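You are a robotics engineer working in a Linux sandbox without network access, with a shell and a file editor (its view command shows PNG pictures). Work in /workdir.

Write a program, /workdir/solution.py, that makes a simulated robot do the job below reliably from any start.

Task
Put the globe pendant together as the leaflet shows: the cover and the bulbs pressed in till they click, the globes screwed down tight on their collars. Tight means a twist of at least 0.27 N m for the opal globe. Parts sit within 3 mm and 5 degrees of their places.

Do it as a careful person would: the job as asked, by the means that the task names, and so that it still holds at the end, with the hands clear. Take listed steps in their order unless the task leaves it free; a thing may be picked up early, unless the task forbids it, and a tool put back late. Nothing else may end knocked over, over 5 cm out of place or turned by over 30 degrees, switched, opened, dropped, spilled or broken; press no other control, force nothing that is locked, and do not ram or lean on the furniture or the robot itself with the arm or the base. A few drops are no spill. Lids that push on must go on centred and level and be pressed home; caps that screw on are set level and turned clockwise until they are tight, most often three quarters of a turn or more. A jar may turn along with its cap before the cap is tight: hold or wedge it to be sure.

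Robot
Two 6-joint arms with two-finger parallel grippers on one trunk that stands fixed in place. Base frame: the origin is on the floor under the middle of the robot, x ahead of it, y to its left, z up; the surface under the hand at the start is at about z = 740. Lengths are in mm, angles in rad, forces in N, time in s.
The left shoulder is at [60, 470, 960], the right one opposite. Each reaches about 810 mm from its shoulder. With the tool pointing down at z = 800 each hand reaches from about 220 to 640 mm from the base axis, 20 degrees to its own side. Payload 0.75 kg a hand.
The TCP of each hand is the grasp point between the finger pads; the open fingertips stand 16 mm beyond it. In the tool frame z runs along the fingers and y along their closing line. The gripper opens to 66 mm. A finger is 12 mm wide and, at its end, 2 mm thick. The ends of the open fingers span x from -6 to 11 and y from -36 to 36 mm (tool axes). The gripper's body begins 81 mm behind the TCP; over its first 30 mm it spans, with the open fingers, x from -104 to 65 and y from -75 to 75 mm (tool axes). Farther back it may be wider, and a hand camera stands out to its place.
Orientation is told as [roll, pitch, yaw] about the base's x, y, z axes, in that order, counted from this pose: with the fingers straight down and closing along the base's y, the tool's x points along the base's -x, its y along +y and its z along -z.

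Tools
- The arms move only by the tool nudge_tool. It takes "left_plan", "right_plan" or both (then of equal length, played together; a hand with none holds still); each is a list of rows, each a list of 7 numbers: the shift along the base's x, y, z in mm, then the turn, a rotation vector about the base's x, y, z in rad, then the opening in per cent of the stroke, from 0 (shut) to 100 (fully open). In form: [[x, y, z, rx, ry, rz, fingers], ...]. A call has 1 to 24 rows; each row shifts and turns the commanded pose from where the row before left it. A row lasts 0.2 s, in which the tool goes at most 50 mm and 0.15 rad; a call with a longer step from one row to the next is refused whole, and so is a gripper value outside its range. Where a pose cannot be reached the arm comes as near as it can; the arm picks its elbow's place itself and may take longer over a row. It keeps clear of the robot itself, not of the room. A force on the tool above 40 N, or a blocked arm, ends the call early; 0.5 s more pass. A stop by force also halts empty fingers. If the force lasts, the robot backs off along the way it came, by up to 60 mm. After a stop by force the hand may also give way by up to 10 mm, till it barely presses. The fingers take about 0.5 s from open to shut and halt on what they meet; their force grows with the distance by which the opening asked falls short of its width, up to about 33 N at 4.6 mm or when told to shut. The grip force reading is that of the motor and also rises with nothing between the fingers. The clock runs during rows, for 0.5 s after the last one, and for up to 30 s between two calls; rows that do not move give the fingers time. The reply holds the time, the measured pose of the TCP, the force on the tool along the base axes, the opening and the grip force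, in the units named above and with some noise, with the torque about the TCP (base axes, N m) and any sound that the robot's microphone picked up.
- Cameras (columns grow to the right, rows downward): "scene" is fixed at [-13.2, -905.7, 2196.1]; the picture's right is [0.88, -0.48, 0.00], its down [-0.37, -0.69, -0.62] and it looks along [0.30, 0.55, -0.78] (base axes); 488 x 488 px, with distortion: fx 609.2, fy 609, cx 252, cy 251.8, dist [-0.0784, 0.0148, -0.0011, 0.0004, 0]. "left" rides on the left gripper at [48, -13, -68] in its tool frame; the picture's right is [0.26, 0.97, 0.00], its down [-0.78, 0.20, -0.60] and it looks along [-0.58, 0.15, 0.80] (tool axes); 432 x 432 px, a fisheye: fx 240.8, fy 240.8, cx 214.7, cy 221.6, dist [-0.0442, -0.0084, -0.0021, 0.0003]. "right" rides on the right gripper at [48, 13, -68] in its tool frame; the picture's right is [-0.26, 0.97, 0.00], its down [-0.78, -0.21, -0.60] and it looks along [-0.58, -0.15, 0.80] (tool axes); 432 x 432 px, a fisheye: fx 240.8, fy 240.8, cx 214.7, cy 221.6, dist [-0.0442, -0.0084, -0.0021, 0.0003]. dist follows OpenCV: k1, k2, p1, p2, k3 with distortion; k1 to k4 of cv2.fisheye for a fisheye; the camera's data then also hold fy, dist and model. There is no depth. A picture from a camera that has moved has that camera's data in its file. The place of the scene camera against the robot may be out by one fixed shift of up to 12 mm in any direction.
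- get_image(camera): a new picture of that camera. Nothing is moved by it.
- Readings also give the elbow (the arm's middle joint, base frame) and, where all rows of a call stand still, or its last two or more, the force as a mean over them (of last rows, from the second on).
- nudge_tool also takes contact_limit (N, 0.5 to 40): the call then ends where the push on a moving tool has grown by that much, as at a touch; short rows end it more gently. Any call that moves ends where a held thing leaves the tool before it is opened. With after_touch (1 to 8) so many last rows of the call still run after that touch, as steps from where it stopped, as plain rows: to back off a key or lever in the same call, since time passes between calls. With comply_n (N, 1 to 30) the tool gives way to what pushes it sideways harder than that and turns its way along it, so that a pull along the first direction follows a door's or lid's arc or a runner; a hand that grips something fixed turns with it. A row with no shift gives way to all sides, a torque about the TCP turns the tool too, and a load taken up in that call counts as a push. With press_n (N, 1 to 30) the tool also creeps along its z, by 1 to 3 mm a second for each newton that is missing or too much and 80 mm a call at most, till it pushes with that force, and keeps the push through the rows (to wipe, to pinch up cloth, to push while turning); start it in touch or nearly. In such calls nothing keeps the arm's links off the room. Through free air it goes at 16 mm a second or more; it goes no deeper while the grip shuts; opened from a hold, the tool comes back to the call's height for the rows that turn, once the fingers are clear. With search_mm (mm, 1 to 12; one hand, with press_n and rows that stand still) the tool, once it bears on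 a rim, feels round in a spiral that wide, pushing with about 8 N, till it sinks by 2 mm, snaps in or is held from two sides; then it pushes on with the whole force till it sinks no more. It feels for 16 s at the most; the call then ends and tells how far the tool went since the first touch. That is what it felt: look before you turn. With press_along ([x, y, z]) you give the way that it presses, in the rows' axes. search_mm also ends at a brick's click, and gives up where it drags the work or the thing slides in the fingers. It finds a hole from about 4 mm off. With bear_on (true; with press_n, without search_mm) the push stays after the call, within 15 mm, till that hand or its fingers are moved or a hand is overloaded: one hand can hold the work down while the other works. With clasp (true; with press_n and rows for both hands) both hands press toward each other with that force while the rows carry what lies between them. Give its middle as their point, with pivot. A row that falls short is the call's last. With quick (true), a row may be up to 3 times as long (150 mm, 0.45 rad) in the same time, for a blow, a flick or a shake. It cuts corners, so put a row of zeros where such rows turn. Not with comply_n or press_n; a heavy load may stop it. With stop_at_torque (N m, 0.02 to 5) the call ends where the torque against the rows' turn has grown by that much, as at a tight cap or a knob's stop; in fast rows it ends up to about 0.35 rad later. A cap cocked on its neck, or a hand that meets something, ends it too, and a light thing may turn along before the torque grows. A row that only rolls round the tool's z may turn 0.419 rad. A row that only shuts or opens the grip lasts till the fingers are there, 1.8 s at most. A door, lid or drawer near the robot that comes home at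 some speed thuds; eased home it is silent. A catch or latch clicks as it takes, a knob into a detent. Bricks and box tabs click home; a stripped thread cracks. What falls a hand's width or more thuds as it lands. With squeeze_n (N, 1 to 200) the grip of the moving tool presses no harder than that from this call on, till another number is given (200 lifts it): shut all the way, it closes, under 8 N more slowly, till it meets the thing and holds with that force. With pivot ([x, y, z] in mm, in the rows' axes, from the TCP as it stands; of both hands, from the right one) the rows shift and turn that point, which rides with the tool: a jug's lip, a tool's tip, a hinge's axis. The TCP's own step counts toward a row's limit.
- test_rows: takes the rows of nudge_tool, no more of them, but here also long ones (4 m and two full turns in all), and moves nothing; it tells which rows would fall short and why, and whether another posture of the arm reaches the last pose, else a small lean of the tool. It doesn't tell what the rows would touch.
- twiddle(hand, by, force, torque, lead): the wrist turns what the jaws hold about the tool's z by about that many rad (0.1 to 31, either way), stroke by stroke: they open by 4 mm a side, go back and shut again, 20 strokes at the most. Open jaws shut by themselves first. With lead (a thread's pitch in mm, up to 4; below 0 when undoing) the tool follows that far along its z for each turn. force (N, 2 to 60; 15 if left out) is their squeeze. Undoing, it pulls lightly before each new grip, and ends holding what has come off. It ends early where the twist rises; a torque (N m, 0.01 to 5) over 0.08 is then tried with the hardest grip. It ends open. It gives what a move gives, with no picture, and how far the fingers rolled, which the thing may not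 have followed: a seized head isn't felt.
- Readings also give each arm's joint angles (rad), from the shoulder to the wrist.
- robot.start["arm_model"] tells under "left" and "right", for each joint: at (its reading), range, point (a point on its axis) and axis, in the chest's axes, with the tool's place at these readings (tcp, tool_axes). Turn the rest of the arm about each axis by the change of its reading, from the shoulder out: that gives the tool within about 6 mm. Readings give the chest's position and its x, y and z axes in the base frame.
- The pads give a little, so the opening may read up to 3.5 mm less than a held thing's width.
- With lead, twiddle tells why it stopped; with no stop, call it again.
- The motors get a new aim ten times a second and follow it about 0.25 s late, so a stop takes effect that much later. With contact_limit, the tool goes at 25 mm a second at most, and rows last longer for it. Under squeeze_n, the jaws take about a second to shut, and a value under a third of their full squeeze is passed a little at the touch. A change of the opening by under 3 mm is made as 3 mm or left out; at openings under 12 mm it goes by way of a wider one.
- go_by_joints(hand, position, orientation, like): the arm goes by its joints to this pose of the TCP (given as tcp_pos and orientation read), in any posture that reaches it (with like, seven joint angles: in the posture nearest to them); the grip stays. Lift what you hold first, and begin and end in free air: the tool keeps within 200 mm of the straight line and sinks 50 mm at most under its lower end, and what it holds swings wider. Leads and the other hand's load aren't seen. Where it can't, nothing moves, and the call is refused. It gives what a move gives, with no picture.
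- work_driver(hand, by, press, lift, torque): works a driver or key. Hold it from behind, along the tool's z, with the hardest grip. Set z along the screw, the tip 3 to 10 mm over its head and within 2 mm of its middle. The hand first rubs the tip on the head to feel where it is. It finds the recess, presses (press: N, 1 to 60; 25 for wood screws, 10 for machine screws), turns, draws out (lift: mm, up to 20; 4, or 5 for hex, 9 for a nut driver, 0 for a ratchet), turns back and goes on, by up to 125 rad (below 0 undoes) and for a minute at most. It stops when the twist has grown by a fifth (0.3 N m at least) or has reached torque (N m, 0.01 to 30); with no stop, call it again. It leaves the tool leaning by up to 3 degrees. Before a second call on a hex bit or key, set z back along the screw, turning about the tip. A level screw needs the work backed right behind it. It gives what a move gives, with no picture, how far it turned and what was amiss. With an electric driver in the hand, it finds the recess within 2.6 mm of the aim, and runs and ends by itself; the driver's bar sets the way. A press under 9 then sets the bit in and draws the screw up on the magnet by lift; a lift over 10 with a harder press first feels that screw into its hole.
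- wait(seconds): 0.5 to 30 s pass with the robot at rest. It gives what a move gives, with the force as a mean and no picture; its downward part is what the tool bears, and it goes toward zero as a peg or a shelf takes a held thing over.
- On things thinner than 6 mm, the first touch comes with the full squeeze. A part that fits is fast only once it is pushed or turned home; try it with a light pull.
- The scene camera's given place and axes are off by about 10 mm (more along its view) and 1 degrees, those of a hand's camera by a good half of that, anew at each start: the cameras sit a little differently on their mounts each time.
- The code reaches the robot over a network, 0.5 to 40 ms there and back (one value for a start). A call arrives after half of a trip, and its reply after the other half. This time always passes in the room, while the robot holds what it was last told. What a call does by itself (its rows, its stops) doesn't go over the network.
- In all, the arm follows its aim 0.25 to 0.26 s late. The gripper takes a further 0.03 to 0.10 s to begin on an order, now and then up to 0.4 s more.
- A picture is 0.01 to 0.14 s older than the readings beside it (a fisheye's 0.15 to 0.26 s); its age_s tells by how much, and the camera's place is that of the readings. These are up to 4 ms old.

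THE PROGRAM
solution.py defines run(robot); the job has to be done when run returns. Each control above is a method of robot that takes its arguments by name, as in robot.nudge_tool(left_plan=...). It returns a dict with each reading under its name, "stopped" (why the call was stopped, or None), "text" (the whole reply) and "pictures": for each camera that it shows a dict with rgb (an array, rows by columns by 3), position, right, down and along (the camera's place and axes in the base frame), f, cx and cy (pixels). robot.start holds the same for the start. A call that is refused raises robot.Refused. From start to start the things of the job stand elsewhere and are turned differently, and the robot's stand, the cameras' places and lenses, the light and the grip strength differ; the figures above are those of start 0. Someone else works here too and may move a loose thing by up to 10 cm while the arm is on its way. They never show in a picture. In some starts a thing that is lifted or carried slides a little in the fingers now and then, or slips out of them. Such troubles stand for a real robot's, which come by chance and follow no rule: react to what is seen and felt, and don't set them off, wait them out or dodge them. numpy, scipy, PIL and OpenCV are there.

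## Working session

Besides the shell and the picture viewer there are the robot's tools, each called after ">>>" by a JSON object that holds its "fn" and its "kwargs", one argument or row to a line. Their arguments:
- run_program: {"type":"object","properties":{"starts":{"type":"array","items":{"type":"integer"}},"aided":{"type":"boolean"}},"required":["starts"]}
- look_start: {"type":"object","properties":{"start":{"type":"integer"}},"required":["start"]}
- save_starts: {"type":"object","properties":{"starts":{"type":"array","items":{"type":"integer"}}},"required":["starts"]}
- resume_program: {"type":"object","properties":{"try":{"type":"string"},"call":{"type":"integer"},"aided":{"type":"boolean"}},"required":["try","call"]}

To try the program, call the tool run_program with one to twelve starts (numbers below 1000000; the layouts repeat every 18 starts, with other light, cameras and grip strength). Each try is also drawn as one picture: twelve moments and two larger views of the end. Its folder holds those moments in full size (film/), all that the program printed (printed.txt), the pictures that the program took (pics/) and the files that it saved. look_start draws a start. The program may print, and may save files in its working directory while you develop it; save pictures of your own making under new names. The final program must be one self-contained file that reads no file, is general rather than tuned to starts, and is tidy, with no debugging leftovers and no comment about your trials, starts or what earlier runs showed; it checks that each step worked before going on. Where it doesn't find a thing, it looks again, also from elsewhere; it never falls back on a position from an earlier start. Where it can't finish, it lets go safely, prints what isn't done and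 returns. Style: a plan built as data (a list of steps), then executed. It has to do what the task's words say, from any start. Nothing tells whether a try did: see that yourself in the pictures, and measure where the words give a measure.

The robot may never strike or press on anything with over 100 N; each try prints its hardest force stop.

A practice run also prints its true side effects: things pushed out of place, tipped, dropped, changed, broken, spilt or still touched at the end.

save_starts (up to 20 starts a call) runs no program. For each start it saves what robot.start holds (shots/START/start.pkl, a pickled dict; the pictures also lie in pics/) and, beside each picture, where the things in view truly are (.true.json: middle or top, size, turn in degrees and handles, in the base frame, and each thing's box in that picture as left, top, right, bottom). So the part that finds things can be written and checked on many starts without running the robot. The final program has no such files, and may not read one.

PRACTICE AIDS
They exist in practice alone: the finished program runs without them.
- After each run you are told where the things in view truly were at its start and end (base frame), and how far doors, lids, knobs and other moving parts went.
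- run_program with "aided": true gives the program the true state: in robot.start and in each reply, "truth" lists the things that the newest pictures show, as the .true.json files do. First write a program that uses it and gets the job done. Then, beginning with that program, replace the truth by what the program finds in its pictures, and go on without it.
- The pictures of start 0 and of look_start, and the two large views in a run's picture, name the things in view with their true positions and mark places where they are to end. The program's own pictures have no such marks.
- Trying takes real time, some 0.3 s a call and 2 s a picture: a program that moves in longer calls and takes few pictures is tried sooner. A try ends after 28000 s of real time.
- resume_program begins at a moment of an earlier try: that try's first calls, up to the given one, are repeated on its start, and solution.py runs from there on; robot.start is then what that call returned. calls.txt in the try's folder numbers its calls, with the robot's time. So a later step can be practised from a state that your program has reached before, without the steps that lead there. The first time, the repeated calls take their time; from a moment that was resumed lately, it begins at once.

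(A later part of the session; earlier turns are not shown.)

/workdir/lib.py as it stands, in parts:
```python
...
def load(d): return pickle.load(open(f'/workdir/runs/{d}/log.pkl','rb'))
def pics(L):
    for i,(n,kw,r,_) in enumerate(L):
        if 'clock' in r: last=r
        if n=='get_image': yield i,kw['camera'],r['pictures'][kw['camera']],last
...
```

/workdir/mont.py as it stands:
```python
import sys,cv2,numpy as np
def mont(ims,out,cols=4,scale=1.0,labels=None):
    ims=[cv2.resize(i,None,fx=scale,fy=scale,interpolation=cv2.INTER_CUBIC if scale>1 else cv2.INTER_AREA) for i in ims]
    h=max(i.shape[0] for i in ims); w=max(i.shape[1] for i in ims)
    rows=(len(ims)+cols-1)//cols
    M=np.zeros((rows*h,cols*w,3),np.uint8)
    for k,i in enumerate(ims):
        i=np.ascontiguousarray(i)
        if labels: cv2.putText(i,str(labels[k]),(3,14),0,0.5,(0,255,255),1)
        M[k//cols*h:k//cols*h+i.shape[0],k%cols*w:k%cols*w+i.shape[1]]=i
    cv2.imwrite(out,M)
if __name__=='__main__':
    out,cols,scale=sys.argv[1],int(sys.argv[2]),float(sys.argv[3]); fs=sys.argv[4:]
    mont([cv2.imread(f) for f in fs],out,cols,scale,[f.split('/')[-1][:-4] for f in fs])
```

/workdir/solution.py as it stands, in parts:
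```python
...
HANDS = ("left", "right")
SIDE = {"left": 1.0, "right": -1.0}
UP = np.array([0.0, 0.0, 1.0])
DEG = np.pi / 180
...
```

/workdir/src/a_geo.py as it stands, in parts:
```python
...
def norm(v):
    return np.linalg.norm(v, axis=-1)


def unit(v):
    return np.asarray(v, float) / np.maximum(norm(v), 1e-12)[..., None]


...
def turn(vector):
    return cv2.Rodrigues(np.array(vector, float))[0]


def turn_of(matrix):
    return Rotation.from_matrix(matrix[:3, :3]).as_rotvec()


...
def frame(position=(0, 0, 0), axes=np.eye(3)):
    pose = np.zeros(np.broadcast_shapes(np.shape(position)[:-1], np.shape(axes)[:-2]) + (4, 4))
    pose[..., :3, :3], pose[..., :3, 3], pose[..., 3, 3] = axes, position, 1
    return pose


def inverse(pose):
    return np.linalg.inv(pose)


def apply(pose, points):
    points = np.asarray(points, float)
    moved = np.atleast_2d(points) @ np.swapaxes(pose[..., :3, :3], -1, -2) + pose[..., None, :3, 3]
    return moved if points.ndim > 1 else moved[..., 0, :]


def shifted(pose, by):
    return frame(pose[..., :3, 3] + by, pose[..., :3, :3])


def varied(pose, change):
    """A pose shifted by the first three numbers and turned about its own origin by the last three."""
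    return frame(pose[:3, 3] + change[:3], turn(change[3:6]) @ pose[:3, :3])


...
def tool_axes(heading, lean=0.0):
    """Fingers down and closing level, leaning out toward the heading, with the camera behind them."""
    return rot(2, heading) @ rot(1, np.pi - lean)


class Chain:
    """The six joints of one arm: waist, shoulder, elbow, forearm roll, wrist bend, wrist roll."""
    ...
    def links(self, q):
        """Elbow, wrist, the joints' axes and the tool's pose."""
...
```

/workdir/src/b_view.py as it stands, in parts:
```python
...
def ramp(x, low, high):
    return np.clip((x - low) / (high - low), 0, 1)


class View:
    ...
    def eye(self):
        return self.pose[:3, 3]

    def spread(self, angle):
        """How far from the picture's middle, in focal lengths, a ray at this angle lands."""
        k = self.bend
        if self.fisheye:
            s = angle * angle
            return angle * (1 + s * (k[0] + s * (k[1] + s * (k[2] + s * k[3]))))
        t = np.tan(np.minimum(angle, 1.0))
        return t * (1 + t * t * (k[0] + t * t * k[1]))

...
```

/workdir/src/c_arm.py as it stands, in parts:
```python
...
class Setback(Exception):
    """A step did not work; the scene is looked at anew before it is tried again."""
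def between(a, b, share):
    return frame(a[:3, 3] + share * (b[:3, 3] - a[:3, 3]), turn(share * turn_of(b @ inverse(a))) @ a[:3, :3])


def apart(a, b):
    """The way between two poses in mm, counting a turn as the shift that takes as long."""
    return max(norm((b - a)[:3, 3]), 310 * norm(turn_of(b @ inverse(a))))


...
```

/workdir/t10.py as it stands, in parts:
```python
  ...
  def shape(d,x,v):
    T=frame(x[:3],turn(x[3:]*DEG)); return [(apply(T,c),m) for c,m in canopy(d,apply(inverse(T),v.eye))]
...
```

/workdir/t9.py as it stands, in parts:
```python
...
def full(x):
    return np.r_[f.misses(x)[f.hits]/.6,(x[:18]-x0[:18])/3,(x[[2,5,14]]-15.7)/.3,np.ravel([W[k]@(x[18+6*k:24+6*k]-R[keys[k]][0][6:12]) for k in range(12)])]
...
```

View /workdir/v/a.png

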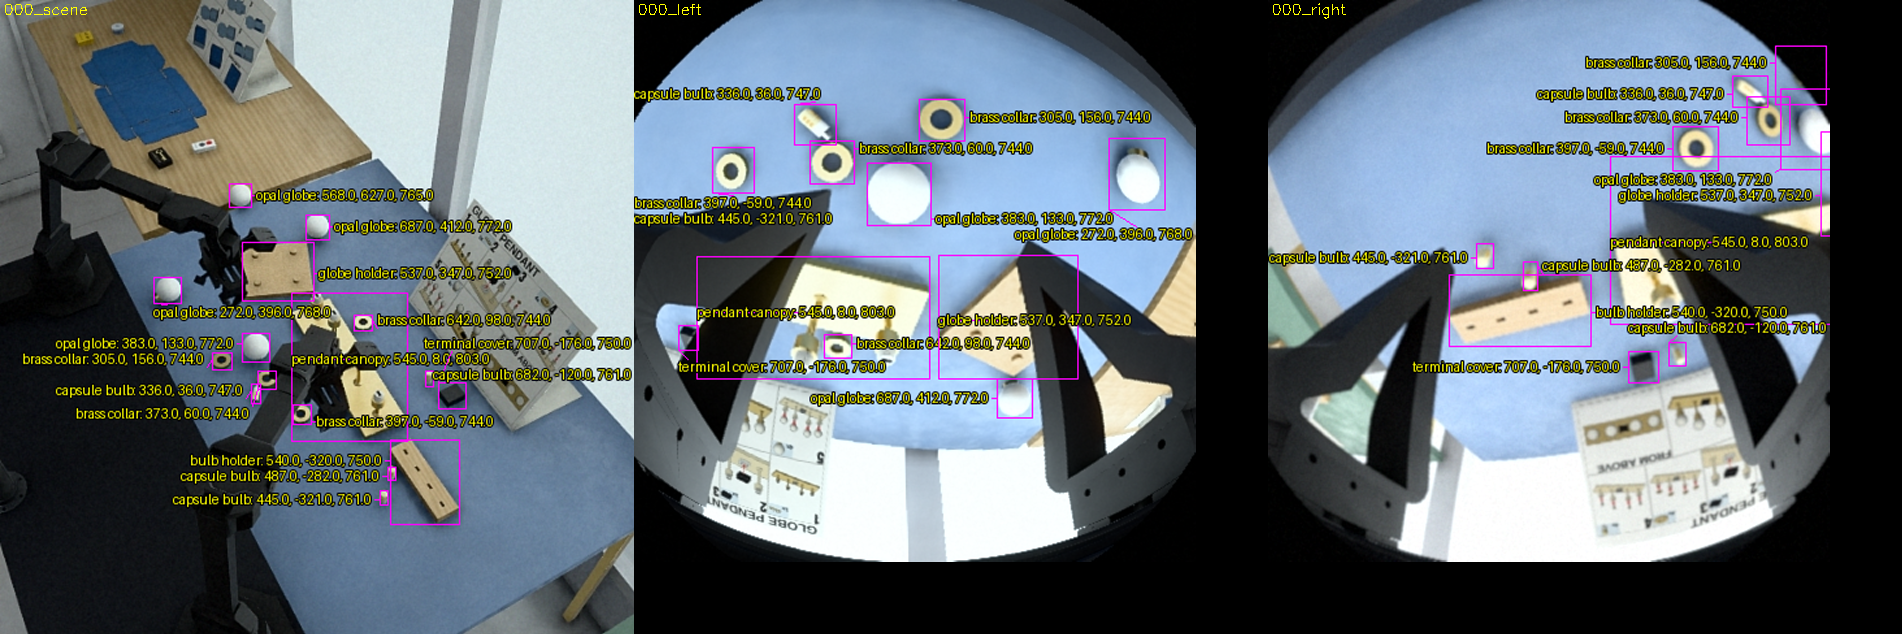

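```bash
cd /workdir && python3 mont.py v/a.png 4 1.1 runs/006_start1/pics/026_right.png runs/006_start1/pics/192_right.png runs/006_start8/pics/023_left.png runs/006_start8/pics/101_left.png runs/006_start0/pics/032_left.png runs/006_start0/pics/066_left.png $(ls runs/006_start6/pics/*left.png | sed -n 2,3p); python3 - <<'E'
import json,glob,pickle
T={}
for s in range(18):
    d={}
    for f in glob.glob(f'shots/{s}/pics/*true.json'):
        for t in json.load(open(f))['things']: d[t['name'],tuple(t['centre'])]=t
    T[s]=list(d.values())
    odd=[(t['name'].split()[-1],t['centre'],t['yaw'],t['tilt']) for t in T[s] if (t['tilt']>3 and 'leaf' not in t['name']) or ('bulb' in t['name'] and 'holder' not in t['name'] and t['centre'][2]!=761)]
    from collections import Counter
    c=Counter(t['name'].split()[-1] for t in T[s])
    print(s,c['bulb'],c['collar'],c['globe'],c['cover'],odd)
print({t['name'] for s in T for t in T[s]})
pickle.dump(T,open('truth.pkl','wb'))
E
```

```text
0 4 4 4 1 [('bulb', [336.0, 36.0, 747.0], -40.0, 91), ('globe', [568.0, 627.0, 765.0], -7.0, 78), ('globe', [272.0, 396.0, 768.0], 23.0, 61)]
1 4 4 4 1 [('globe', [344.0, 86.0, 768.0], 30.0, 61)]
2 4 4 4 1 []
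3 4 4 4 1 []
4 4 4 4 1 []
5 4 4 4 1 [('globe', [648.0, -210.0, 768.0], -35.0, 61)]
6 4 4 4 1 [('bulb', [491.0, -439.0, 747.0], -110.0, 91), ('globe', [263.0, 285.0, 772.0], 102.0, 153)]
7 4 4 4 1 []
8 4 4 4 1 [('bulb', [404.0, -174.0, 770.0], -165.0, 0), ('bulb', [571.0, -264.0, 748.0], -79.0, 91)]
9 4 4 4 1 []
10 4 4 4 1 [('bulb', [445.0, -289.0, 747.0], 60.0, 91), ('globe', [410.0, 105.0, 769.0], 174.0, 98)]
11 4 4 4 1 []
12 4 4 4 1 []
13 3 4 4 1 []
14 4 4 4 1 []
15 4 4 4 1 [('globe', [562.0, 462.0, 768.0], 169.0, 63)]
16 4 4 4 1 []
17 4 4 4 1 []
{'pendant canopy', 'globe holder', 'brass collar', 'bulb holder', 'opal globe', 'terminal cover', 'capsule bulb', 'key case'}
```

View /workdir/v/a.png

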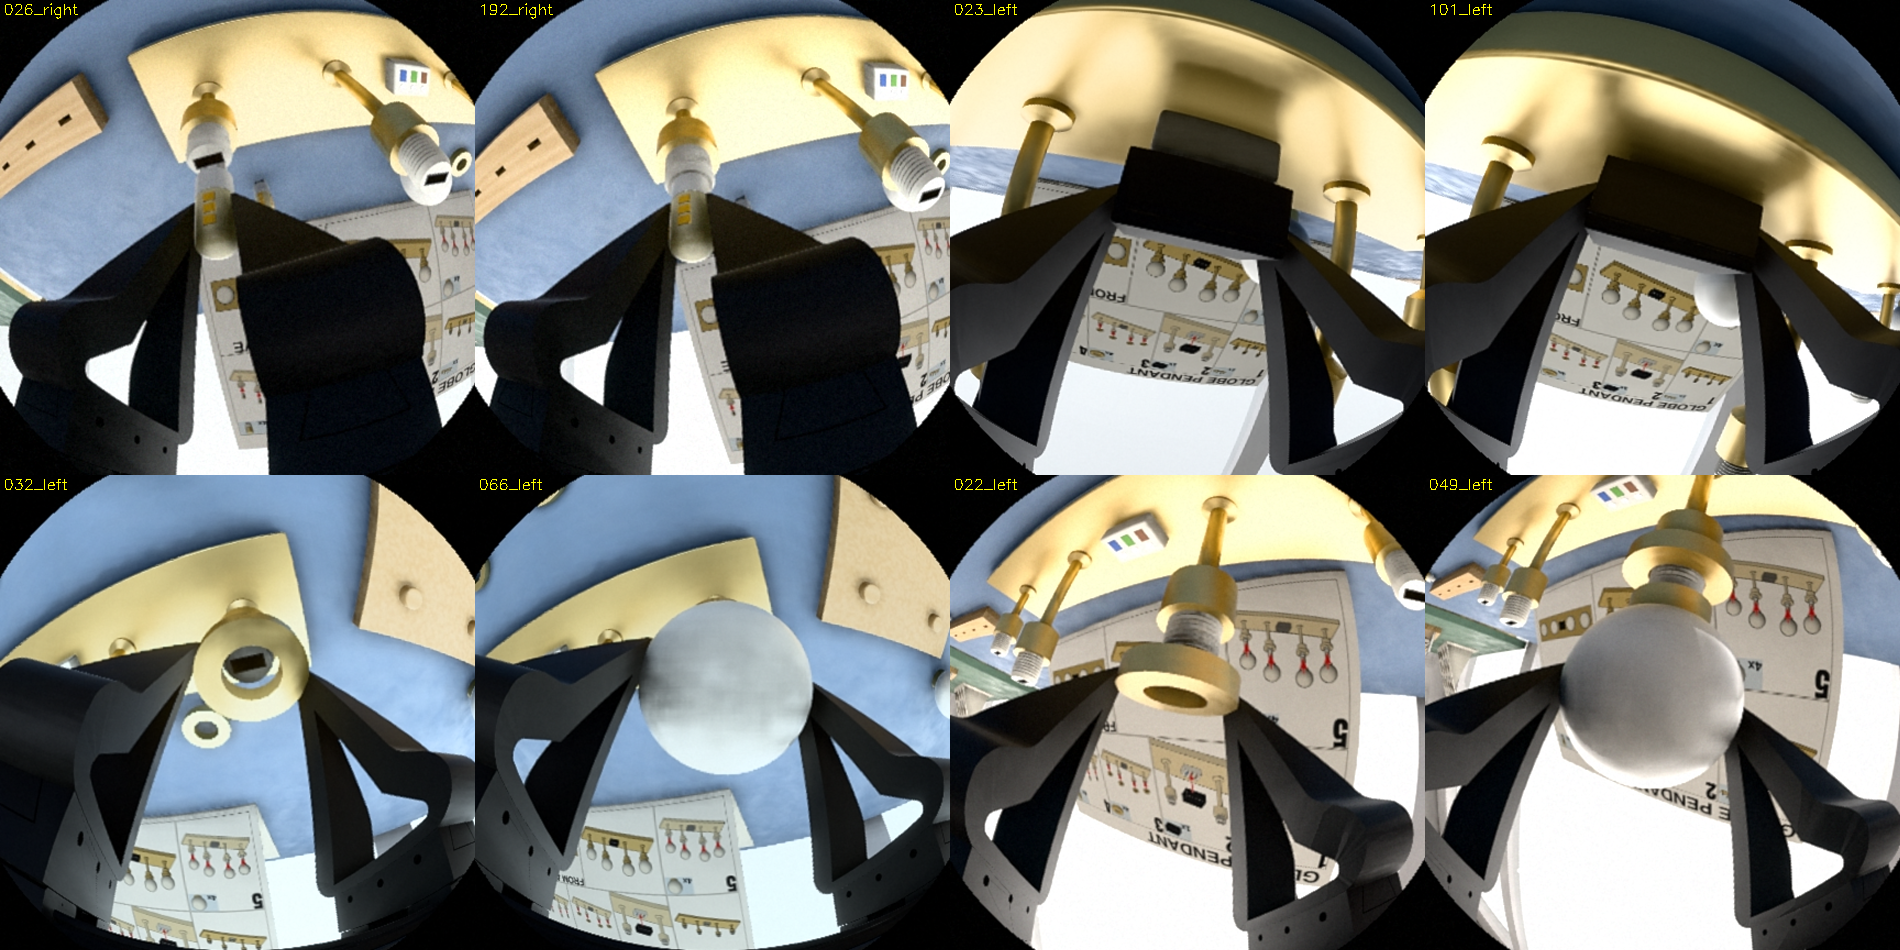

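```bash
cd /workdir && cat > t.py <<'E'
from lib import *
np.set_printoptions(precision=2)
for d in ['004_start0','004_start1','004_start4','004_start6','004_start8','004_start13']:
    L=load(d)
    for hh in HANDS:
        A=[]
        for i,h,p,last in pics(L):
            if h!=hh: continue
            rgb=p['rgb'].astype(np.float32); soft=cv2.GaussianBlur(rgb,(0,0),.6)
            blue=(soft[..., 2] > 1.14 * soft[..., 0] + 3) & (soft[..., 2] > 70) & (soft[..., 2] < 2.1 * soft[..., 0])
            t=np.median(rgb[blue],0); A.append([t.mean(),np.log(t[0]/t[2]),np.log(t[1]/np.sqrt(t[0]*t[2]))])
        A=np.array(A); print(d,hh,A.mean(0),A.std(0),A.min(0),A.max(0))
E
python3 t.py; cat exp/e1.py | head -50; cat t8.py | head -40
```

```text
004_start0 left [179.7   -0.43   0.01] [10.56  0.01  0.  ] [157.    -0.45   0.01] [202.    -0.41   0.01]
004_start0 right [167.32  -0.39  -0.  ] [11.87  0.01  0.  ] [135.    -0.4   -0.01] [187.    -0.37   0.  ]
004_start1 left [136.24  -0.41  -0.  ] [13.53  0.01  0.  ] [113.33  -0.43  -0.01] [166.33  -0.39   0.  ]
004_start1 right [169.    -0.35  -0.01] [13.02  0.01  0.  ] [142.33  -0.37  -0.01] [192.67  -0.33  -0.  ]
004_start4 left [152.64  -0.41   0.  ] [14.01  0.01  0.  ] [126.    -0.43  -0.  ] [184.33  -0.39   0.  ]
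004_start4 right [148.02  -0.41  -0.  ] [15.01  0.01  0.  ] [119.67  -0.43  -0.01] [175.33  -0.38   0.  ]
004_start6 left [172.41  -0.28  -0.01] [17.86  0.01  0.  ] [143.67  -0.31  -0.02] [197.33  -0.26  -0.01]
004_start6 right [175.36  -0.31  -0.03] [16.16  0.01  0.  ] [138.    -0.33  -0.03] [203.    -0.29  -0.02]
004_start8 left [146.61  -0.37  -0.01] [15.8   0.01  0.  ] [125.67  -0.38  -0.02] [175.33  -0.34  -0.  ]
004_start8 right [145.24  -0.25  -0.03] [14.61  0.01  0.  ] [114.    -0.27  -0.03] [174.67  -0.23  -0.02]
004_start13 left [172.68  -0.36  -0.01] [12.74  0.01  0.  ] [144.    -0.38  -0.02] [195.67  -0.34  -0.01]
004_start13 right [151.2   -0.36  -0.01] [15.52  0.01  0.  ] [128.33  -0.37  -0.01] [180.    -0.33  -0.  ]
def read(r,h):
    return frame(r[h+'_tcp_pos'],Rotation.from_euler('xyz',r[h+'_orientation']).as_matrix()@tool_axes(0))
def run(robot):
    ch={h:Chain([60,470*SIDE[h],960]) for h in HANDS}
    cmd={h:read(robot.start,h) for h in HANDS}
    rng=np.random.default_rng(int(abs(cmd['left'][0,3])*10))
    def move(T,g=100,still=1):
        hs=list(T)
        q0={h:ch[h].joints(cmd[h]) for h in hs}; q1={h:ch[h].joints(T[h]) for h in hs}
        for n in range(1,80):
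            P={h:[ch[h].pose(q0[h]+(q1[h]-q0[h])*k/n) for k in range(n+1)] for h in hs}
            rows={h:[[*(b[:3,3]-a[:3,3]),*turn_of(b[:3,:3]@a[:3,:3].T),g] for a,b in zip(P[h],P[h][1:])] for h in hs}
            if all(norm(np.array(x[:3]))<45 and norm(np.array(x[3:6]))<0.145 for h in hs for x in rows[h]): break
        for h in hs: rows[h]+=[[0]*6+[g]]*still; cmd[h]=T[h]
        for k in range(0,n+still,24):
            r=robot.nudge_tool(**{h+'_plan':np.array(rows[h][k:k+24],float).tolist() for h in hs})
        EVENTS.append((len(robot.log)-1,{h:cmd[h].copy() for h in HANDS}))
        return r
    for i in range(16):
        T={}
        for h in HANDS:
            while True:
                p=np.array([rng.uniform(230,560),SIDE[h]*rng.uniform(190,480),rng.uniform(910,1000)])
                if i%2==(h=='left'): p[1]=SIDE[h]*rng.uniform(0,200)
                else: p[1]=SIDE[h]*rng.uniform(380,480)
                az=np.arctan2(p[1]-470*SIDE[h],p[0]-60)
                lh=rng.uniform(-np.pi,np.pi)
                T[h]=frame(p,tool_axes(az+lh,rng.uniform(0,25)*DEG,rng.uniform(-1.3,1.3)-lh))
                q=ch[h].reach(T[h])
                if q is not None and q[4]>0.5 and q[2]>0.5: break
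        move(T)
        for h in HANDS: robot.get_image(camera=h)
    T={h:frame([280,SIDE[h]*430,830],tool_axes(0,-20*DEG)) for h in HANDS}
    move({h:shifted(T[h],[0,0,100]) for h in HANDS})
    T={h:shifted(T[h],[0,0,30]) for h in HANDS}
    for g in (100,80,60,40,20,0):
        move(T,g,3)
        for h in HANDS: robot.get_image(camera=h)
    T={h:frame([420,SIDE[h]*170,930],tool_axes(-SIDE[h]*0.6)) for h in HANDS}
    move({h:shifted(cmd[h],[0,0,90]) for h in HANDS}); move(T)
    for ax in range(3):
        for s in [1.5]*6+[-1.5]*10:
            move({h:shifted(cmd[h],np.eye(3)[ax]*s) for h in HANDS},100,0)
    robot.wait(seconds=3);EVENTS.append((len(robot.log)-1,{h:cmd[h].copy() for h in HANDS}))
    robot.wait(seconds=10);EVENTS.append((len(robot.log)-1,{h:cmd[h].copy() for h in HANDS}))
from lib import *
from scipy.optimize import least_squares
np.set_printoptions(precision=2,suppress=True,linewidth=200)
O=pickle.load(open('obs.pkl','rb'))
M0={'left':frame([47.7,-12.7,-67.2],turn([-0.5438,-0.4183,1.2641])),'right':frame([47.7,12.7,-67.2],turn([-0.4485,-0.5822,1.7592]))}
R={}
for s in (0,1,4,6,8,13):
  for h in HANDS:
    c=Chain([60,470*SIDE[h],960])
    V=[(c.joints(o[3]),o[5]) for o in O if o[0]==s and o[1]==h and o[5]]
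    sig=np.r_[[1.5,.7,.7,2.5,2,3],[5]*3,[.5]*3,[5]*3]
    def f(x):
        r=[]
        for q,ob in V:
            T=frame(x[12:15])@c.pose(q+x[:6]*DEG)@frame(x[6:9])@M0[h]@frame(axes=turn(x[9:12]*DEG))
            for n,P,m,su,se in ob:
                if su<0.85 or se<0.9: continue
                r+=list((unit(apply(inverse(T),P))-unit(m))[:2]*240)
        return np.r_[np.array(r)/.45,x/sig]
    z=least_squares(f,np.zeros(15),x_scale=sig,loss='soft_l1'); C=np.linalg.inv(z.jac.T@z.jac)
    R[s,h]=(z.x,C); print(s,h,z.x[:6],z.x[6:9],z.x[9:12],z.x[12:],np.sqrt(np.diag(C))[6:12])
pickle.dump((M0,R),open('cal.pkl','wb'))
# carve the finger (+y one, inner face at y=0)
g=np.stack(np.meshgrid(np.arange(-40,45,.5),np.arange(-6,55,.5),np.arange(-75,25,.5),indexing='ij'),-1)
cnt=np.zeros(g.shape[:3],np.float32)
for s in (0,4,6):
    L=load(f'004_start{s}')
    for i,h,p,last in pics(L):
        if i<50: continue
        x=R[s,h][0]; v=View(p,frame(x[6:9])@M0[h]@frame(axes=turn(x[9:12]*DEG))); w=last[h+'_width']
        if s==0 and h=='left': print(w)
        for sg in (1,-1):
            P=(g+[0,w/2,0])*[1,sg,1]
            cnt+=v.sample((v.light>-0.6)*v.clear,v.project(P))
H=cnt<6
ims=[]
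for ax,(a0,b0) in ((0,(-6,-75)),(1,(-40,-75))):
    im=np.clip(H.sum(ax)*3+80*H.any(ax),0,255).astype(np.uint8); im=cv2.cvtColor(cv2.resize(im,None,fx=4,fy=4,interpolation=0),cv2.COLOR_GRAY2BGR)
    for k in range(-70,60,10):
        cv2.line(im,((k-b0)*8,0),((k-b0)*8,2000),(0,120,0));cv2.putText(im,str(k),((k-b0)*8,12),0,.45,(0,255,255))
```

```bash
cd /workdir && rm src/b_view.py src/c_arm.py && cat > src/b_things.py <<'E'
# ------------------------------------------------------------------------------------------- shapes of things

TABLE = 740.0
SOCKETS = np.array([[-150.0, 0, 92], [150, 0, 92], [-60, 0, 127], [60, 0, 127]])


def block(length, width, low, high):
    return [0, 0, (low + high) / 2, length / 2, width / 2, (high - low) / 2, 0, 0]


def drum(radius, low, high, x=0, y=0):
    return [x, y, (low + high) / 2, 0, 0, (high - low) / 2, radius, 0]


def ball(radius, z=0):
    return [0, 0, z, 0, 0, 0, 0, radius]


SOLIDS = {
    "canopy": [block(380, 100, 0, 16), block(38, 28, 16, 30)]
    + [solid for x, _, z in SOCKETS
       for solid in (drum(4.5, 16, z - 39, x), drum(14.5, z - 39, z - 17, x), drum(10.3, z - 17, z, x))],
    "globe holder": [block(170, 170, 0, 14)] + [drum(7, 14, 24, x, y) for x, y in product((-45, 45), repeat=2)],
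    "bulb holder": [block(180, 50, 0, 20)],
    "cover": [block(46, 36, -10, 10)],
    "collar": [drum(21, -4.5, 4.5)],
    "bulb": [block(11, 4, -21, -13), drum(7.5, -13, 14), ball(7.5, 13.5)],
    "globe": [ball(30), drum(13, -34, -24)],
}
FOOT = {"cover": 10.0, "collar": 4.5, "bulb": 21.0, "globe": 34.0}


@dataclass(eq=False)
class Thing:
    kind: str
    pose: np.ndarray

    @property
    def place(self):
        return self.pose[:3, 3]

    @property
    def axis(self):
        return self.pose[:3, 2]


class Solids:
    """The room that some things take up."""

    def __init__(self, things):
        self.sizes = np.array([solid[3:] for t in things for solid in SOLIDS[t.kind]], np.float32).reshape(-1, 5)
        self.frames = np.array([inverse(t.pose @ frame(solid[:3])) for t in things for solid in SOLIDS[t.kind]],
                               np.float32).reshape(-1, 4, 4)

    def gaps(self, points, chosen=slice(None)):
        sizes, frames = self.sizes[chosen].T[..., None], self.frames[chosen]
        x, y, z = np.abs(np.swapaxes(frames[:, :3, :3] @ np.float32(points.T) + frames[:, :3, 3:], 0, 1)) - sizes[:3]
        side = np.hypot(np.maximum(x, 0), np.maximum(y, 0)) + np.minimum(np.maximum(x, y), 0) - sizes[3]
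        return np.hypot(np.maximum(side, 0), np.maximum(z, 0)) + np.minimum(np.maximum(side, z), 0) - sizes[4]

    def gap(self, points, most=70.0):
        """How far each point is from the nearest solid; below zero inside one."""
        flat = np.reshape(points, (-1, 3))
        middle = (flat.min(0) + flat.max(0)) / 2
        near = self.gaps(middle[None])[:, 0] < norm(flat - middle).max() + most
        return self.gaps(flat, near).min(0, initial=most).reshape(np.shape(points)[:-1])

    def hides(self, points, eye):
        way, gone, hidden = unit(eye - points), np.full(len(points), 2.0), np.zeros(len(points), bool)
        for _ in range(12):
            gap = self.gap(points + way * np.minimum(gone, norm(eye - points))[:, None], 25)
            hidden |= gap < -0.25
            gone += np.maximum(gap, 0) + 2.5
        return hidden


# An outline is a list of (curve, material) pairs: seen from the eye, the material lies on the curve's left.

def arc(centre, u, v, radius, first=0.0, last=2 * np.pi, count=12):
    angles = first + (last - first) * (np.arange(count)[:, None] + 0.5) / count
    return centre + radius * (np.cos(angles) * u + np.sin(angles) * v)


def line(a, b, count=8):
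    return np.linspace(a, b, count + 2)[1:-1]


def facing(eye):
    """Level unit vectors: the one toward the eye and the one that it sees pointing right."""
    u = unit(eye * [1, 1, 0])
    return u, np.cross(UP, u)


def flanks(eye, radius, low, high, material, count=6, centre=np.zeros(3)):
    u, v = facing(eye - centre)
    near = min(radius / norm((eye - centre)[:2]), 1)
    right, left = (centre + radius * (near * u + side * np.sqrt(1 - near * near) * v) for side in (1, -1))
    return [(line(right + low * UP, right + high * UP, count), material),
            (line(left + high * UP, left + low * UP, count), material)]


def oblong(centre, length, width, material, counts=(10, 8)):
    corners = centre + np.array([[-1, -1, 0], [1, -1, 0], [1, 1, 0], [-1, 1, 0]]) * [length / 2, width / 2, 0]
    return [(line(corners[k], corners[(k + 1) % 4], counts[k % 2]), material) for k in range(4)]


def box_outline(eye, solid, material, count):
    centre, half, curves = np.array(solid[:3]), np.array(solid[3:6]), []
    faces = [(normal, normal @ (eye - centre - normal * half) > 0) for normal in (*np.eye(3), *-np.eye(3))]
    for (front, front_seen), (back, back_seen) in product(faces, faces):
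        if front_seen and not back_seen and front @ back == 0:
            middle, along = centre + (front + back) * half, np.cross(front, back) * half
            curves.append((line(middle - along, middle + along, count), material))
    return curves


def ball_outline(eye, centre, radius, material, first=0.0, last=2 * np.pi, count=60):
    toward, sine = unit(eye - centre), min(radius / norm(eye - centre), 0.99)
    right = facing(toward)[1]
    return [(arc(centre + toward * radius * sine, right, np.cross(toward, right), radius * np.sqrt(1 - sine * sine),
                 first, last, count), material)]


def canopy_outline(eye):
    curves = oblong(16 * UP, 380, 100, "shine", (40, 12)) + oblong(30 * UP, 38, 28, "white")
    for top in SOCKETS:
        u, v = facing(eye - top)
        curves += flanks(eye, 10.3, -14, -1, "white", 8, top) + flanks(eye, 14.5, -39, -17, "brass", 10, top)
        curves += oblong(top, 13, 5.8, "dark", (5, 2))
        curves += [(arc(top, u, v, 9.6, 2.2, 4.2, 8), "white"), (arc(top - 17 * UP, u, v, 10.3, -1, 1, 8), "white")]
    return curves


def collar_outline(eye):
    u, v = facing(eye)
    return [(arc(4.5 * UP, u, v, 21, count=48), "shine"), (arc(4.5 * UP, u, -v, 11.1, count=28), "shine")]


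def bulb_outline(eye):
    return (flanks(eye, 7.5, -4, 14, "thing", 10) + flanks(eye, 7.2, -13, -4, "thing", 5)
            + ball_outline(eye, 13.5 * UP, 7.5, "thing", 0, np.pi, 10)
            + [(arc(-13 * UP, *facing(eye), 7.2, -1.3, 1.3, 8), "shine")])


def globe_outline(eye):
    return ball_outline(eye, np.zeros(3), 30, "white")


OUTLINES = {
    "canopy": canopy_outline,
    "globe holder": lambda eye: oblong(14 * UP, 170, 170, "shine", (20, 20)),
    "bulb holder": lambda eye: oblong(20 * UP, 180, 50, "shine", (20, 8)),
    "cover": lambda eye: box_outline(eye, SOLIDS["cover"][0], "dark", 10),
    "collar": collar_outline,
    "bulb": bulb_outline,
    "globe": globe_outline,
}

# Sections through a finger in the tool's axes: z, least and most x, inner and outer y from the pad.
FINGER = np.array([[-78, -24, 20, 9, 28], [-53, -27, 23, 6.5, 27], [-42, -23, 25.5, 6, 27], [-32, -19, 21, 5, 24],
                   [-23, -16, 18, 3.5, 19], [15.7, -2, 9.5, 0, 2]])


def finger_section(z, width, side, count=2):
    low, high, inner, outer = (np.interp(z, FINGER[:, 0], column) for column in FINGER.T[1:])
    return [[x, side * (width / 2 + y), z] for x in np.linspace(low, high, count) for y in (inner, outer)]


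def fingers_outline(eye, width):
    curves = []
    for side in (1, -1):
        edges = [([8.1, 1.5, 15.7], [15.9, 18.6, -23.1], 16)]
        if side * eye[1] < width / 2 - 10:
            edges += [([-25.5, 6.7, -52.4], [-1.5, -0.07, 14.8], 24), ([-1.5, -0.07, 14.8], [9.1, 0.1, 15.2], 4)]
        curves += [(((line(*edge) + [0, width / 2, 0]) * [1, side, 1])[::-side], "dark") for edge in edges]
    return curves


def hand_balls(width):
    """Balls (x, y, z, radius) that stand for the fingers, the rail, the camera, the motor's housing and the wrist."""
    fingers = [[*point, 0] for z in (15.7, 10, 4, -3, -12, -23, -32, -42, -53, -66) for side in (1, -1)
               for point in finger_section(z, width, side, 3 if z > -20 else 4)]
    rail = [[x, y, -91, 13] for x in (-24, -1, 22) for y in np.linspace(-65, 65, 8)]
    camera = [[53, y, -76, 15] for y in (-13, 13)]
    housing = [[x, y, z, 17] for x in (-105, -80, -55) for y in (-10, 10) for z in (-110, -122)]
    return np.array(fingers + rail + camera + housing + [[0, 0, z, 38] for z in (-125, -160, -200)])
E
cat > src/c_view.py <<'E'
# ---------------------------------------------------------------------------------------------------- pictures

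def table_colour(picture):
    rgb = cv2.GaussianBlur(np.float32(picture["rgb"]), (0, 0), 1.5).reshape(-1, 3)
    rgb = rgb[rgb.mean(1) > 70]
    blue = rgb[:, 2] / (rgb[:, 0] + 1)
    return np.median(rgb[blue >= np.percentile(blue, 60)], 0)


class View:
    """A hand camera's picture, its lens and pose, and maps of how well each pixel fits each material."""

    def __init__(self, picture, arm):
        self.arm, self.q, self.width = arm, arm.q, arm.width
        self.focal = np.array([picture["f"], picture["fy"]])
        self.middle = np.array([picture["cx"], picture["cy"]])
        self.bend = np.r_[picture["dist"][::-1], 1]
        self.rgb = picture["rgb"]  # dev
        rgb = np.float32(picture["rgb"])
        ratio = np.log((cv2.GaussianBlur(rgb, (0, 0), 0.6) + 8) / (arm.table_colour + 8))
        warm, light = ratio[..., 0] - ratio[..., 2], ratio.mean(2)
        lit = ramp(light, -1.2, -0.8)
        self.colour = rgb / arm.table_colour.mean()
        self.maps = {
            "table": ramp(warm, 0.18, 0.08) * lit,
            "thing": ramp(warm, 0.08, 0.28) * lit,
            "white": ramp(warm, 0.08, 0.22) * ramp(warm, 0.62, 0.46) * ramp(light, -0.9, -0.5),
            "brass": ramp(warm, 0.3, 0.55) * lit,
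            "wood": ramp(warm, 0.45, 0.6) * ramp(ratio[..., 1] - light, 0.02, 0.0) * lit,
            "dark": ramp(light, -0.3, -1.3),
            "shine": light + 0.6 * warm,
        }
        self.locate()

    def locate(self):
        """Take the camera's pose from what is now known of the arm, and blank out the fingers and the lens's rim."""
        mount = self.arm.mount()
        self.pose = self.arm.pose_at(self.q) @ mount
        self.eye = self.pose[:3, 3]
        rows, columns = np.indices(self.colour.shape[:2])
        clear = np.uint8(np.hypot(columns - self.middle[0], rows - self.middle[1]) < 0.95 * self.focal[0])
        levels = np.linspace(15.7, -78, 20)
        for side, pair in product((1, -1), zip(levels, levels[1:])):
            corners = self.project([p for z in pair for p in finger_section(z, self.width, side, 5)], mount)
            cv2.fillConvexPoly(clear, cv2.convexHull(np.int32(np.round(corners))), 0)
        self.clear = np.float32(cv2.erode(clear, np.ones((3, 3), np.uint8), borderValue=0))

    def spread(self, angle):
        """How far from the picture's middle, in focal lengths, a ray at this angle lands."""
        return angle * np.polyval(self.bend, angle * angle)

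    def project(self, points, pose=None):
        pose = self.pose if pose is None else pose
        p = (np.asarray(points, float) - pose[:3, 3]) @ pose[:3, :3]
        off = np.maximum(np.hypot(p[..., 0], p[..., 1]), 1e-9)
        angle = np.minimum(np.arctan2(off, p[..., 2]), 1.6)
        return self.middle + self.focal * p[..., :2] * (self.spread(angle) / off)[..., None]

    def at_height(self, pixel, z):
        p = (pixel - self.middle) / self.focal
        angles = np.linspace(0, 1.5, 300)
        angle = np.interp(norm(p), self.spread(angles), angles)
        ray = self.pose[:3, :3] @ np.r_[unit(p) * np.sin(angle), np.cos(angle)]
        return self.eye + ray * (z - self.eye[2]) / min(ray[2], -1e-3)

    @staticmethod
    def sample(image, pixels):
        p = np.float32(pixels)
        flat = p.reshape(-1, p.shape[-2] if p.ndim > 1 else 1, 2)
        return cv2.remap(image, flat, None, cv2.INTER_LINEAR).reshape(p.shape[:-1] + image.shape[2:])

    def shows(self, material, points):
        return self.sample(self.maps[material], self.project(points))

    def sees(self, points):
        return self.sample(self.clear, self.project(points)) > 0.99


class Fit:
    """The pose of an outline, fitted to the edges in pictures.

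    doubt is how far the pose may be from the guess (three shifts, three turns), reaches how many pixels wide each
    round looks for edges. seen is the share of the outline that is in view, support the share of that on an edge.
    """
    STEP = 0.5

    def __init__(self, views, outline, guess, doubt, reaches=(6, 3, 2), solids=None):
        self.outline, self.solids, self.pose = outline, solids, guess
        self.views = views  # dev
        leash, change = np.maximum(doubt, 1e-5) ** -2.0, np.zeros(6)
        for reach in reaches:
            self.marks = []  # dev
            rows = [self.search(view, reach) for view in views]
            miss, slopes, strength, shown = (np.concatenate(column) for column in zip(*rows))
            for width in np.geomspace(reach, max(0.6, reach / 4), 6):
                weight = strength / (1 + (miss / width) ** 2) ** 2
                firmness = slopes.T @ (slopes * weight[:, None]) + np.diag(leash)
                step = -np.linalg.solve(firmness, slopes.T @ (weight * miss) + leash * change)
                change, miss = change + step, miss + slopes @ step
            self.pose = varied(guess, change)
        self.place = self.pose[:3, 3]
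        self.hits = int(np.sum((np.abs(miss) < 1.0) & (strength > 0.25)))
        self.seen = float(shown.mean())
        self.support = self.hits / max(shown.sum(), 1)
        self.state, self.miss, self.firmness = shown * 1 + ((np.abs(miss) < 1.0) & (strength > 0.25)), miss, firmness  # dev

    def search(self, view, reach):
        """For each point of the outline: how far it is off its edge, how that varies with the pose, the edge's
        strength, and whether it is in view."""
        curves = self.outline(apply(inverse(self.pose), view.eye))
        points = apply(self.pose, np.concatenate([curve for curve, _ in curves]))
        onward = np.concatenate([np.gradient(curve, axis=0) for curve, _ in curves]) @ self.pose[:3, :3].T
        materials = np.repeat([material for _, material in curves], [len(curve) for curve, _ in curves])
        pixels = view.project(points)
        self.marks.append(pixels)  # dev
        normals = unit((view.project(points + 0.01 * onward) - pixels)[:, ::-1] * [-1, 1])
        motions = np.array([*(np.broadcast_to(e, points.shape) for e in np.eye(3)),
                            *(np.cross(e, points - self.pose[:3, 3]) for e in np.eye(3))])
        slopes = np.sum((view.project(points + 1e-4 * motions) - pixels) * normals, 2).T / 1e-4
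        offsets = np.arange(-reach - 2.5, reach + 2.51, self.STEP)
        grid = pixels[:, None] + offsets[:, None] * normals[:, None]
        colour, clear = view.sample(view.colour, grid), view.sample(view.clear, grid) > 0.99
        inside = np.zeros(grid.shape[:2])
        for material in set(materials):
            inside[materials == material] = view.sample(view.maps[material], grid[materials == material])
        edge = norm(colour[:, 5:-3] - colour[:, 3:-5]) + 0.5 * norm(colour[:, 6:-2] - colour[:, 2:-6])
        proper = ramp(inside[:, :-8] - inside[:, 8:], 0.0, 0.35) * clear[:, :-8] * clear[:, 8:]
        score = (np.sqrt(edge) * proper * np.exp(-0.5 * (offsets[4:-4] / (1.2 * reach)) ** 2))[:, 1:-1]
        score *= (edge[:, 1:-1] >= edge[:, :-2]) & (edge[:, 1:-1] > edge[:, 2:])
        n, k = np.arange(len(points)), score.argmax(1) + 1
        before, peak, after = edge[n, k - 1], edge[n, k], edge[n, k + 1]
        fine = np.clip(0.5 * (after - before) / np.maximum(2 * peak - before - after, 1e-6), -0.5, 0.5)
        shown = clear[:, len(offsets) // 2 - 4] & clear[:, len(offsets) // 2 + 4]
        if self.solids and shown.any():
            shown[shown] = ~self.solids(self.pose).hides(points[shown], view.eye)
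        strength = ramp(peak, 0.04, 0.25) * proper[n, k] * (score[n, k - 1] > 0) * shown
        return -(offsets[k + 4] + fine * self.STEP), slopes, strength, shown
E
cat > src/d_arm.py <<'E'
# -------------------------------------------------------------------------------------------------------- arms

STROKE = 66.0
TIP = np.array([3.0, 0, 10])
MOUNTS = {"left": frame([47.7, -12.7, -67.2], turn([-0.5438, -0.4183, 1.2641])),
          "right": frame([47.7, 12.7, -67.2], turn([-0.4485, -0.5822, 1.7592]))}


class Arm:
    """One arm, driven by where its tool truly is.

    errors holds the joints' offsets, the shoulder's shift, and the camera's shift and turn on its mount.
    Each joint's command leads the joint by its lag (friction holds it back by up to its play), by its sag under
    the arm's weight, and by the strain with which it exerts a load.
    """
    STIFFNESS = np.array([43, 265, 227, 78, 37, 10.4])
    PLAY = np.array([2.5, 11.5, 7.0, 3.0, 2.5, 2.5]) / 1000

    def __init__(self, robot, hand):
        self.robot, self.hand, self.side = robot, hand, SIDE[hand]
        self.chain = Chain(np.add(robot.start["chest position"], robot.start["arm_model"][hand]["point"][1]))
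        self.table_colour = table_colour(robot.start["pictures"][hand])
        self.errors = np.zeros(15)
        self.play, self.lag, self.strain = self.PLAY, np.zeros(6), np.zeros(6)
        self.opening = STROKE
        self.read(robot.start)

    def read(self, reply):
        axes = Rotation.from_euler("xyz", reply[self.hand + "_orientation"]).as_matrix() @ tool_axes(0)
        coarse = np.delete(reply[self.hand + "_joint angles"], 2) * [-self.side, 1, 1, -self.side, 1, -self.side]
        fine = self.chain.joints(frame(reply[self.hand + "_tcp_pos"], axes))
        self.q = fine if np.abs(fine - coarse).max() < 0.1 else coarse
        self.width = reply[self.hand + "_width"]
        self.force = np.array(reply[self.hand + "_force"])  # dev
        self.moment = np.array(reply[self.hand + "_moment"])

    def call(self, name, **arguments):
        try:
            return getattr(self.robot, name)(**arguments)
        except self.robot.Refused as refusal:
            raise Setback(f"{name} was refused: {refusal}") from refusal

    def look(self):
        self.read(self.call("wait", seconds=0.5))
        return View(self.call("get_image", camera=self.hand)["pictures"][self.hand], self)

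    def pose_at(self, q, errors=None):
        errors = self.errors if errors is None else errors
        return shifted(self.chain.pose(q + errors[:6]), errors[6:9])

    def mount(self):
        return varied(MOUNTS[self.hand], self.errors[9:])

    @property
    def pose(self):
        return self.pose_at(self.q)

    def joints(self, pose):
        return self.chain.joints(shifted(pose, -self.errors[6:9])) - self.errors[:6]

    def jacobian(self, q, point):
        """How a point of the tool shifts, and the tool turns, with each joint."""
        elbow, wrist, axes, tool = self.chain.links(q + self.errors[:6])
        pivots = np.array([self.chain.shoulder, self.chain.shoulder, elbow, wrist, wrist, wrist])
        return np.vstack([np.cross(axes, apply(tool, point) - pivots).T, axes.T])

    def bend(self, q, force, point):
        """How far the commands must lead the soft joints to exert a force at a point of the tool."""
        return self.jacobian(q, point)[:3].T @ force / 1000 / self.STIFFNESS

    def sag(self, q):
        elbow = -5 * Chain.UPPER * np.sin(q[1] + Chain.KINK) * np.eye(6)[1] / 1000 / self.STIFFNESS
        return elbow + self.bend(q, 9.6 * UP, [0, 0, 13.5 - Chain.HAND])

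    def send(self, aims, **options):
        """Play a run of commanded joint angles, of which the first is the present command; tell what was heard."""
        poses = self.chain.pose(np.array(aims))
        rows = [[*(b - a)[:3, 3], *turn_of(b @ inverse(a)), 100 * self.opening / STROKE]
                for a, b in zip(poses, poses[1:])]
        heard = ""
        for part in np.array_split(rows, -(-len(rows) // 24)):
            reply = self.call("nudge_tool", **{self.hand + "_plan": part.tolist()}, **options)
            self.read(reply)
            heard += str(reply.get("heard") or "")
            if reply["stopped"]:
                self.lag, self.strain = np.zeros(6), np.zeros(6)
                raise Setback(f"the {self.hand} arm was stopped: {reply['stopped']}")
        return heard

    def follow(self, path, speed=190.0, push=0.0, point=TIP):
        """Go through joint angles that lie close together, easing in and out; end pushing down at the point."""
        path = np.array([self.q, *path])
        if np.isnan(path).any():
            raise Setback(f"the {self.hand} arm cannot reach that far")
        poses = self.chain.pose(path)
        legs = [max(apart(a, b), 1e-6) for a, b in zip(poses, poses[1:])]
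        way = np.r_[0, np.cumsum(np.maximum(legs, 130 * np.abs(np.diff(path, axis=0)).max(1)))]
        strain = self.bend(path[-1], -push * UP, point)
        winding = apart(*self.chain.pose(self.q + [self.strain, strain]))
        strides = np.zeros(0)
        while strides.sum() < way[-1] + 0.5 * winding:
            k = np.arange(len(strides) + 1)
            strides = np.minimum(0.2 * speed, np.minimum(10 + 12 * k, 3 + 8 * k[::-1] ** 1.5))
        shares = np.r_[0, np.cumsum(strides)] / strides.sum()
        steps = np.stack([np.interp(shares * way[-1], way, joint) for joint in path.T], 1)
        aims, lag = [self.q + self.sag(self.q) + self.lag + self.strain], self.lag
        for before, step, share in zip(steps, steps[1:], shares[1:]):
            lag = np.where(np.abs(step - before) > 0.0004, np.sign(step - before) * self.play, lag)
            aims.append(step + self.sag(step) + lag + (1 - share) * self.strain + share * strain)
        heard = self.send(aims)
        short = path[-1] - self.q
        if not push and not self.strain.any() and way[-1] < 60:
            turned = (lag * self.lag < 0) & (np.abs(short) < 1.5 * self.PLAY + 0.003)
            self.play = np.clip(self.play + 0.2 * turned * short * np.sign(lag), 0.5 * self.PLAY, self.PLAY + 0.005)
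        self.lag, self.strain = np.sign(lag) * self.play, strain + short * bool(push)
        return heard

    def track(self, *poses):
        """Joint angles along straight lines through poses of the tool."""
        steps = []
        for a, b in zip(poses, poses[1:]):
            count = int(apart(a, b) / 10) + 1
            steps += [between(a, b, (k + 1) / count) for k in range(count)]
        return self.joints(np.array(steps))

    def glide(self, *poses, **manner):
        return self.follow(self.track(self.pose, *poses), **manner)

    def miss(self, goal, point=TIP):
        return np.r_[apply(goal, point) - apply(self.pose, point), turn_of(goal @ inverse(self.pose))]

    def settle(self, goal, point=TIP, across=0.35, height=1.5, lean=0.7 * DEG):
        """Creep up on a pose, where it can without turning the two heavy joints back."""
        allowed, weights = np.array([across, across, height, lean, lean, lean]), np.array([2, 2, 1, 1, 1, 1])
        boost, unmet = np.zeros(6), np.zeros(3)
        for _ in range(8):
            miss = self.miss(goal, point) / allowed
            if np.abs(miss).max() < 1:
                break
            slopes = self.jacobian(self.q, point) / allowed[:, None]
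            onward = np.sign(self.lag) * [0, 1, 1, 0, 0, 0]
            bounds = np.where(onward > 0, 0, -1.0), np.where(onward < 0, 0, 1.0)
            system = np.vstack([slopes * weights[:, None], np.diag([120, 40, 40, 10, 10, 10])])
            step = lsq_linear(system, np.r_[miss * weights, np.zeros(6)], bounds, method="bvls").x
            if np.abs(slopes @ step - miss).max() > 0.85:
                step = self.joints(goal) - self.q
            before = self.q
            self.follow([before + step + boost * (boost * step > 0)], 60)
            stuck = (np.abs(step) > 0.001) & ((self.q - before) * np.sign(step) < 0.0007)
            boost = np.where(stuck, 0.25 * np.sign(step) * self.play, 0)
            unmet += self.miss(self.pose_at(before + step), point)[:3]
            if norm(unmet) > 12:
                break
        EVENTS.append(("settle", _, self.miss(goal, point), allowed, self.q, self.play))  # dev

    def grip(self, opening, squeeze=200.0):
        self.opening = float(np.clip(opening, 0, STROKE))
        self.send([self.q, self.q], squeeze_n=squeeze)
E
cat > lib.py <<'E'
import pickle,sys,glob,time,json,os
EVENTS=[]
def note(*a): pass
for _f in sorted(glob.glob('/workdir/src/[a-y]_*.py')):
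    exec(compile(open(_f).read(),_f,'exec'))
from mont import mont
np.set_printoptions(precision=1,suppress=True,linewidth=180)
KIND={'pendant canopy':'canopy','globe holder':'globe holder','brass collar':'collar','bulb holder':'bulb holder','opal globe':'globe','terminal cover':'cover','capsule bulb':'bulb'}
def load(d): return pickle.load(open(f'/workdir/runs/{d}/log.pkl','rb'))
def events(d): return pickle.load(open(f'/workdir/runs/{d}/events.pkl','rb'))
def pics(L):
    for i,(n,kw,r,_) in enumerate(L):
        if 'clock' in r: last=r
        if n=='get_image': yield i,kw['camera'],r['pictures'][kw['camera']],last
def truths(L):
    T={}
    for n,kw,r,_ in L:
        for t in r.get('truth',[]): T[(t['name'],tuple(t['centre']))]=t
    return list(T.values())
class Fake:
    class Refused(Exception): pass
    def __init__(s,start): s.start=start
def arms(L): return {h:Arm(Fake(L[0][2]),h) for h in HANDS}
def views(L,A,sel=None):
    out=[]
    for i,h,p,last in pics(L):
        if sel is not None and i not in sel: continue
        A[h].read(last); v=View(p,A[h]); v.i=i; v.truth=last.get('truth'); out.append(v)
    return out
def draw(view,fits,z=3,crop=None,size=None,mask=False):
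    im=view.rgb[...,::-1].copy()
    if mask: im[view.clear<.5,2]//=2; im[view.clear<.5,2]+=90
    im=cv2.resize(im,None,fx=z,fy=z,interpolation=cv2.INTER_CUBIC)
    allp=[]
    for f in fits:
        o=0
        for v,a in zip(f.views,f.marks):
            if v is view:
                allp.append(a)
                for k,p in enumerate(a):
                    c=[(255,0,255),(0,0,255),(0,200,0)][f.state[o+k]]
                    cv2.circle(im,tuple(np.round(((p+.5)*z-.5)*4).astype(int)),4,c,-1,cv2.LINE_AA,2)
            o+=len(a)
    if crop and allp:
        P=np.clip(np.concatenate(allp),0,431); c=(P.min(0)+P.max(0))/2; r=(P.max(0)-P.min(0)).max()/2+crop
        im=cv2.getRectSubPix(im,(int(2*r*z),)*2,tuple(map(float,c*z)))
    if size: im=cv2.resize(im,(size,size),interpolation=cv2.INTER_AREA)
    return im
E
cat > t.py <<'E'
from lib import *
np.set_printoptions(precision=2)
MM=pickle.load(open('mounts.pkl','rb'))
ims=[]
for s in (0,1,4,6,8,13):
    L=load(f'004_start{s}'); A=arms(L); V=views(L,A)
    for h in HANDS:
        a=A[h]; vs=[v for v in V if v.arm is a]
        for name,use in (('open',vs[:6]),('mix',[vs[0],vs[1],vs[16],vs[18],vs[19]])):
            for v in use: v.pose=MOUNTS[h]; v.eye=v.pose[:3,3]; v.clear=np.ones_like(v.clear)
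            class F(Fit):
                def search(s,view,reach):
                    s.outline=lambda eye:fingers_outline(eye,view.width); return Fit.search(s,view,reach)
            # hand's pose relative to a camera at the nominal mount, turned about the camera
            M=MOUNTS[h]
            for v in use: v.pose=frame(axes=M[:3,:3]); v.eye=np.zeros(3)
            class F(Fit):
                def search(s,view,reach):
                    s.outline=lambda eye:[(c-M[:3,3],m) for c,m in fingers_outline(eye+M[:3,3],view.width)]; return Fit.search(s,view,reach)
            f=F(use,None,np.eye(4),[6,6,6,.5*DEG,.5*DEG,.5*DEG],(40,25,12,6,3,2))
            P=inverse(f.pose); x=np.r_[P[:3,3],M[:3,:3].T@turn_of(P)/DEG]
            print(s,h,name,x-MM[s,h],round(f.support,2),end=' | ')
        print()
        a.errors[9:]=np.r_[P[:3,3],turn_of(P)]
        if s in(1,8):
            for k in (16,20): vs[k].locate(); ims.append(draw(vs[k],[],1,mask=True))
mont(ims,'v/a.png',4)
E
python3 t.py
```

```text
0 left open [ 0.2  -0.12  0.11 -0.21  0.   -0.05] 0.97 | 0 left mix [ 0.13 -0.07  0.04 -0.12  0.   -0.03] 0.99 | 
0 right open [ 0.19 -0.07 -0.06 -0.11  0.05 -0.02] 0.98 | 0 right mix [ 0.14  0.01 -0.04 -0.09  0.01 -0.02] 0.98 | 
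1 left open [ 0.05 -0.3  -0.01 -0.12  0.15 -0.02] 0.94 | 1 left mix [ 0.06 -0.19 -0.03 -0.09  0.1  -0.01] 0.96 | 
1 right open [-1.1  -4.75  5.83 -0.15  1.19 -0.8 ] 0.87 | 1 right mix [ 0.2   0.11  0.18 -0.23 -0.02  0.04] 0.96 | 
4 left open [ 0.06 -0.12  0.12 -0.1   0.04 -0.  ] 0.9 | 4 left mix [ 0.03  0.01  0.03 -0.03 -0.02 -0.  ] 0.92 | 
4 right open [ 0.14  0.08  0.12 -0.21 -0.02  0.01] 0.91 | 4 right mix [ 0.11  0.07  0.06 -0.15 -0.02  0.02] 0.97 | 
6 left open [ 0.08 -0.57  0.17 -0.21  0.27 -0.06] 0.91 | 6 left mix [ 0.03 -0.38  0.06 -0.11  0.21 -0.02] 0.94 | 
6 right open [ 0.16  0.12  0.02 -0.14 -0.04  0.  ] 0.98 | 6 right mix [ 0.11  0.1  -0.02 -0.09 -0.03  0.01] 0.99 | 
8 left open [ 0.09 -0.29  0.3  -0.26  0.14 -0.03] 0.92 | 8 left mix [ 0.09 -0.11  0.15 -0.16  0.06  0.01] 0.96 | 
8 right open [ 0.04 -0.    0.22 -0.13  0.03  0.02] 0.91 | 8 right mix [ 0.02 -0.09  0.16 -0.07  0.07  0.01] 0.96 | 
13 left open [ 0.15 -0.15  0.17 -0.19  0.02 -0.06] 0.96 | 13 left mix [ 0.13 -0.04  0.05 -0.12 -0.02 -0.04] 0.99 | 
13 right open [ 0.06  0.04  0.02 -0.07 -0.01 -0.01] 0.86 | 13 right mix [ 0.08  0.1   0.02 -0.08 -0.05 -0.  ] 0.98 | 
```

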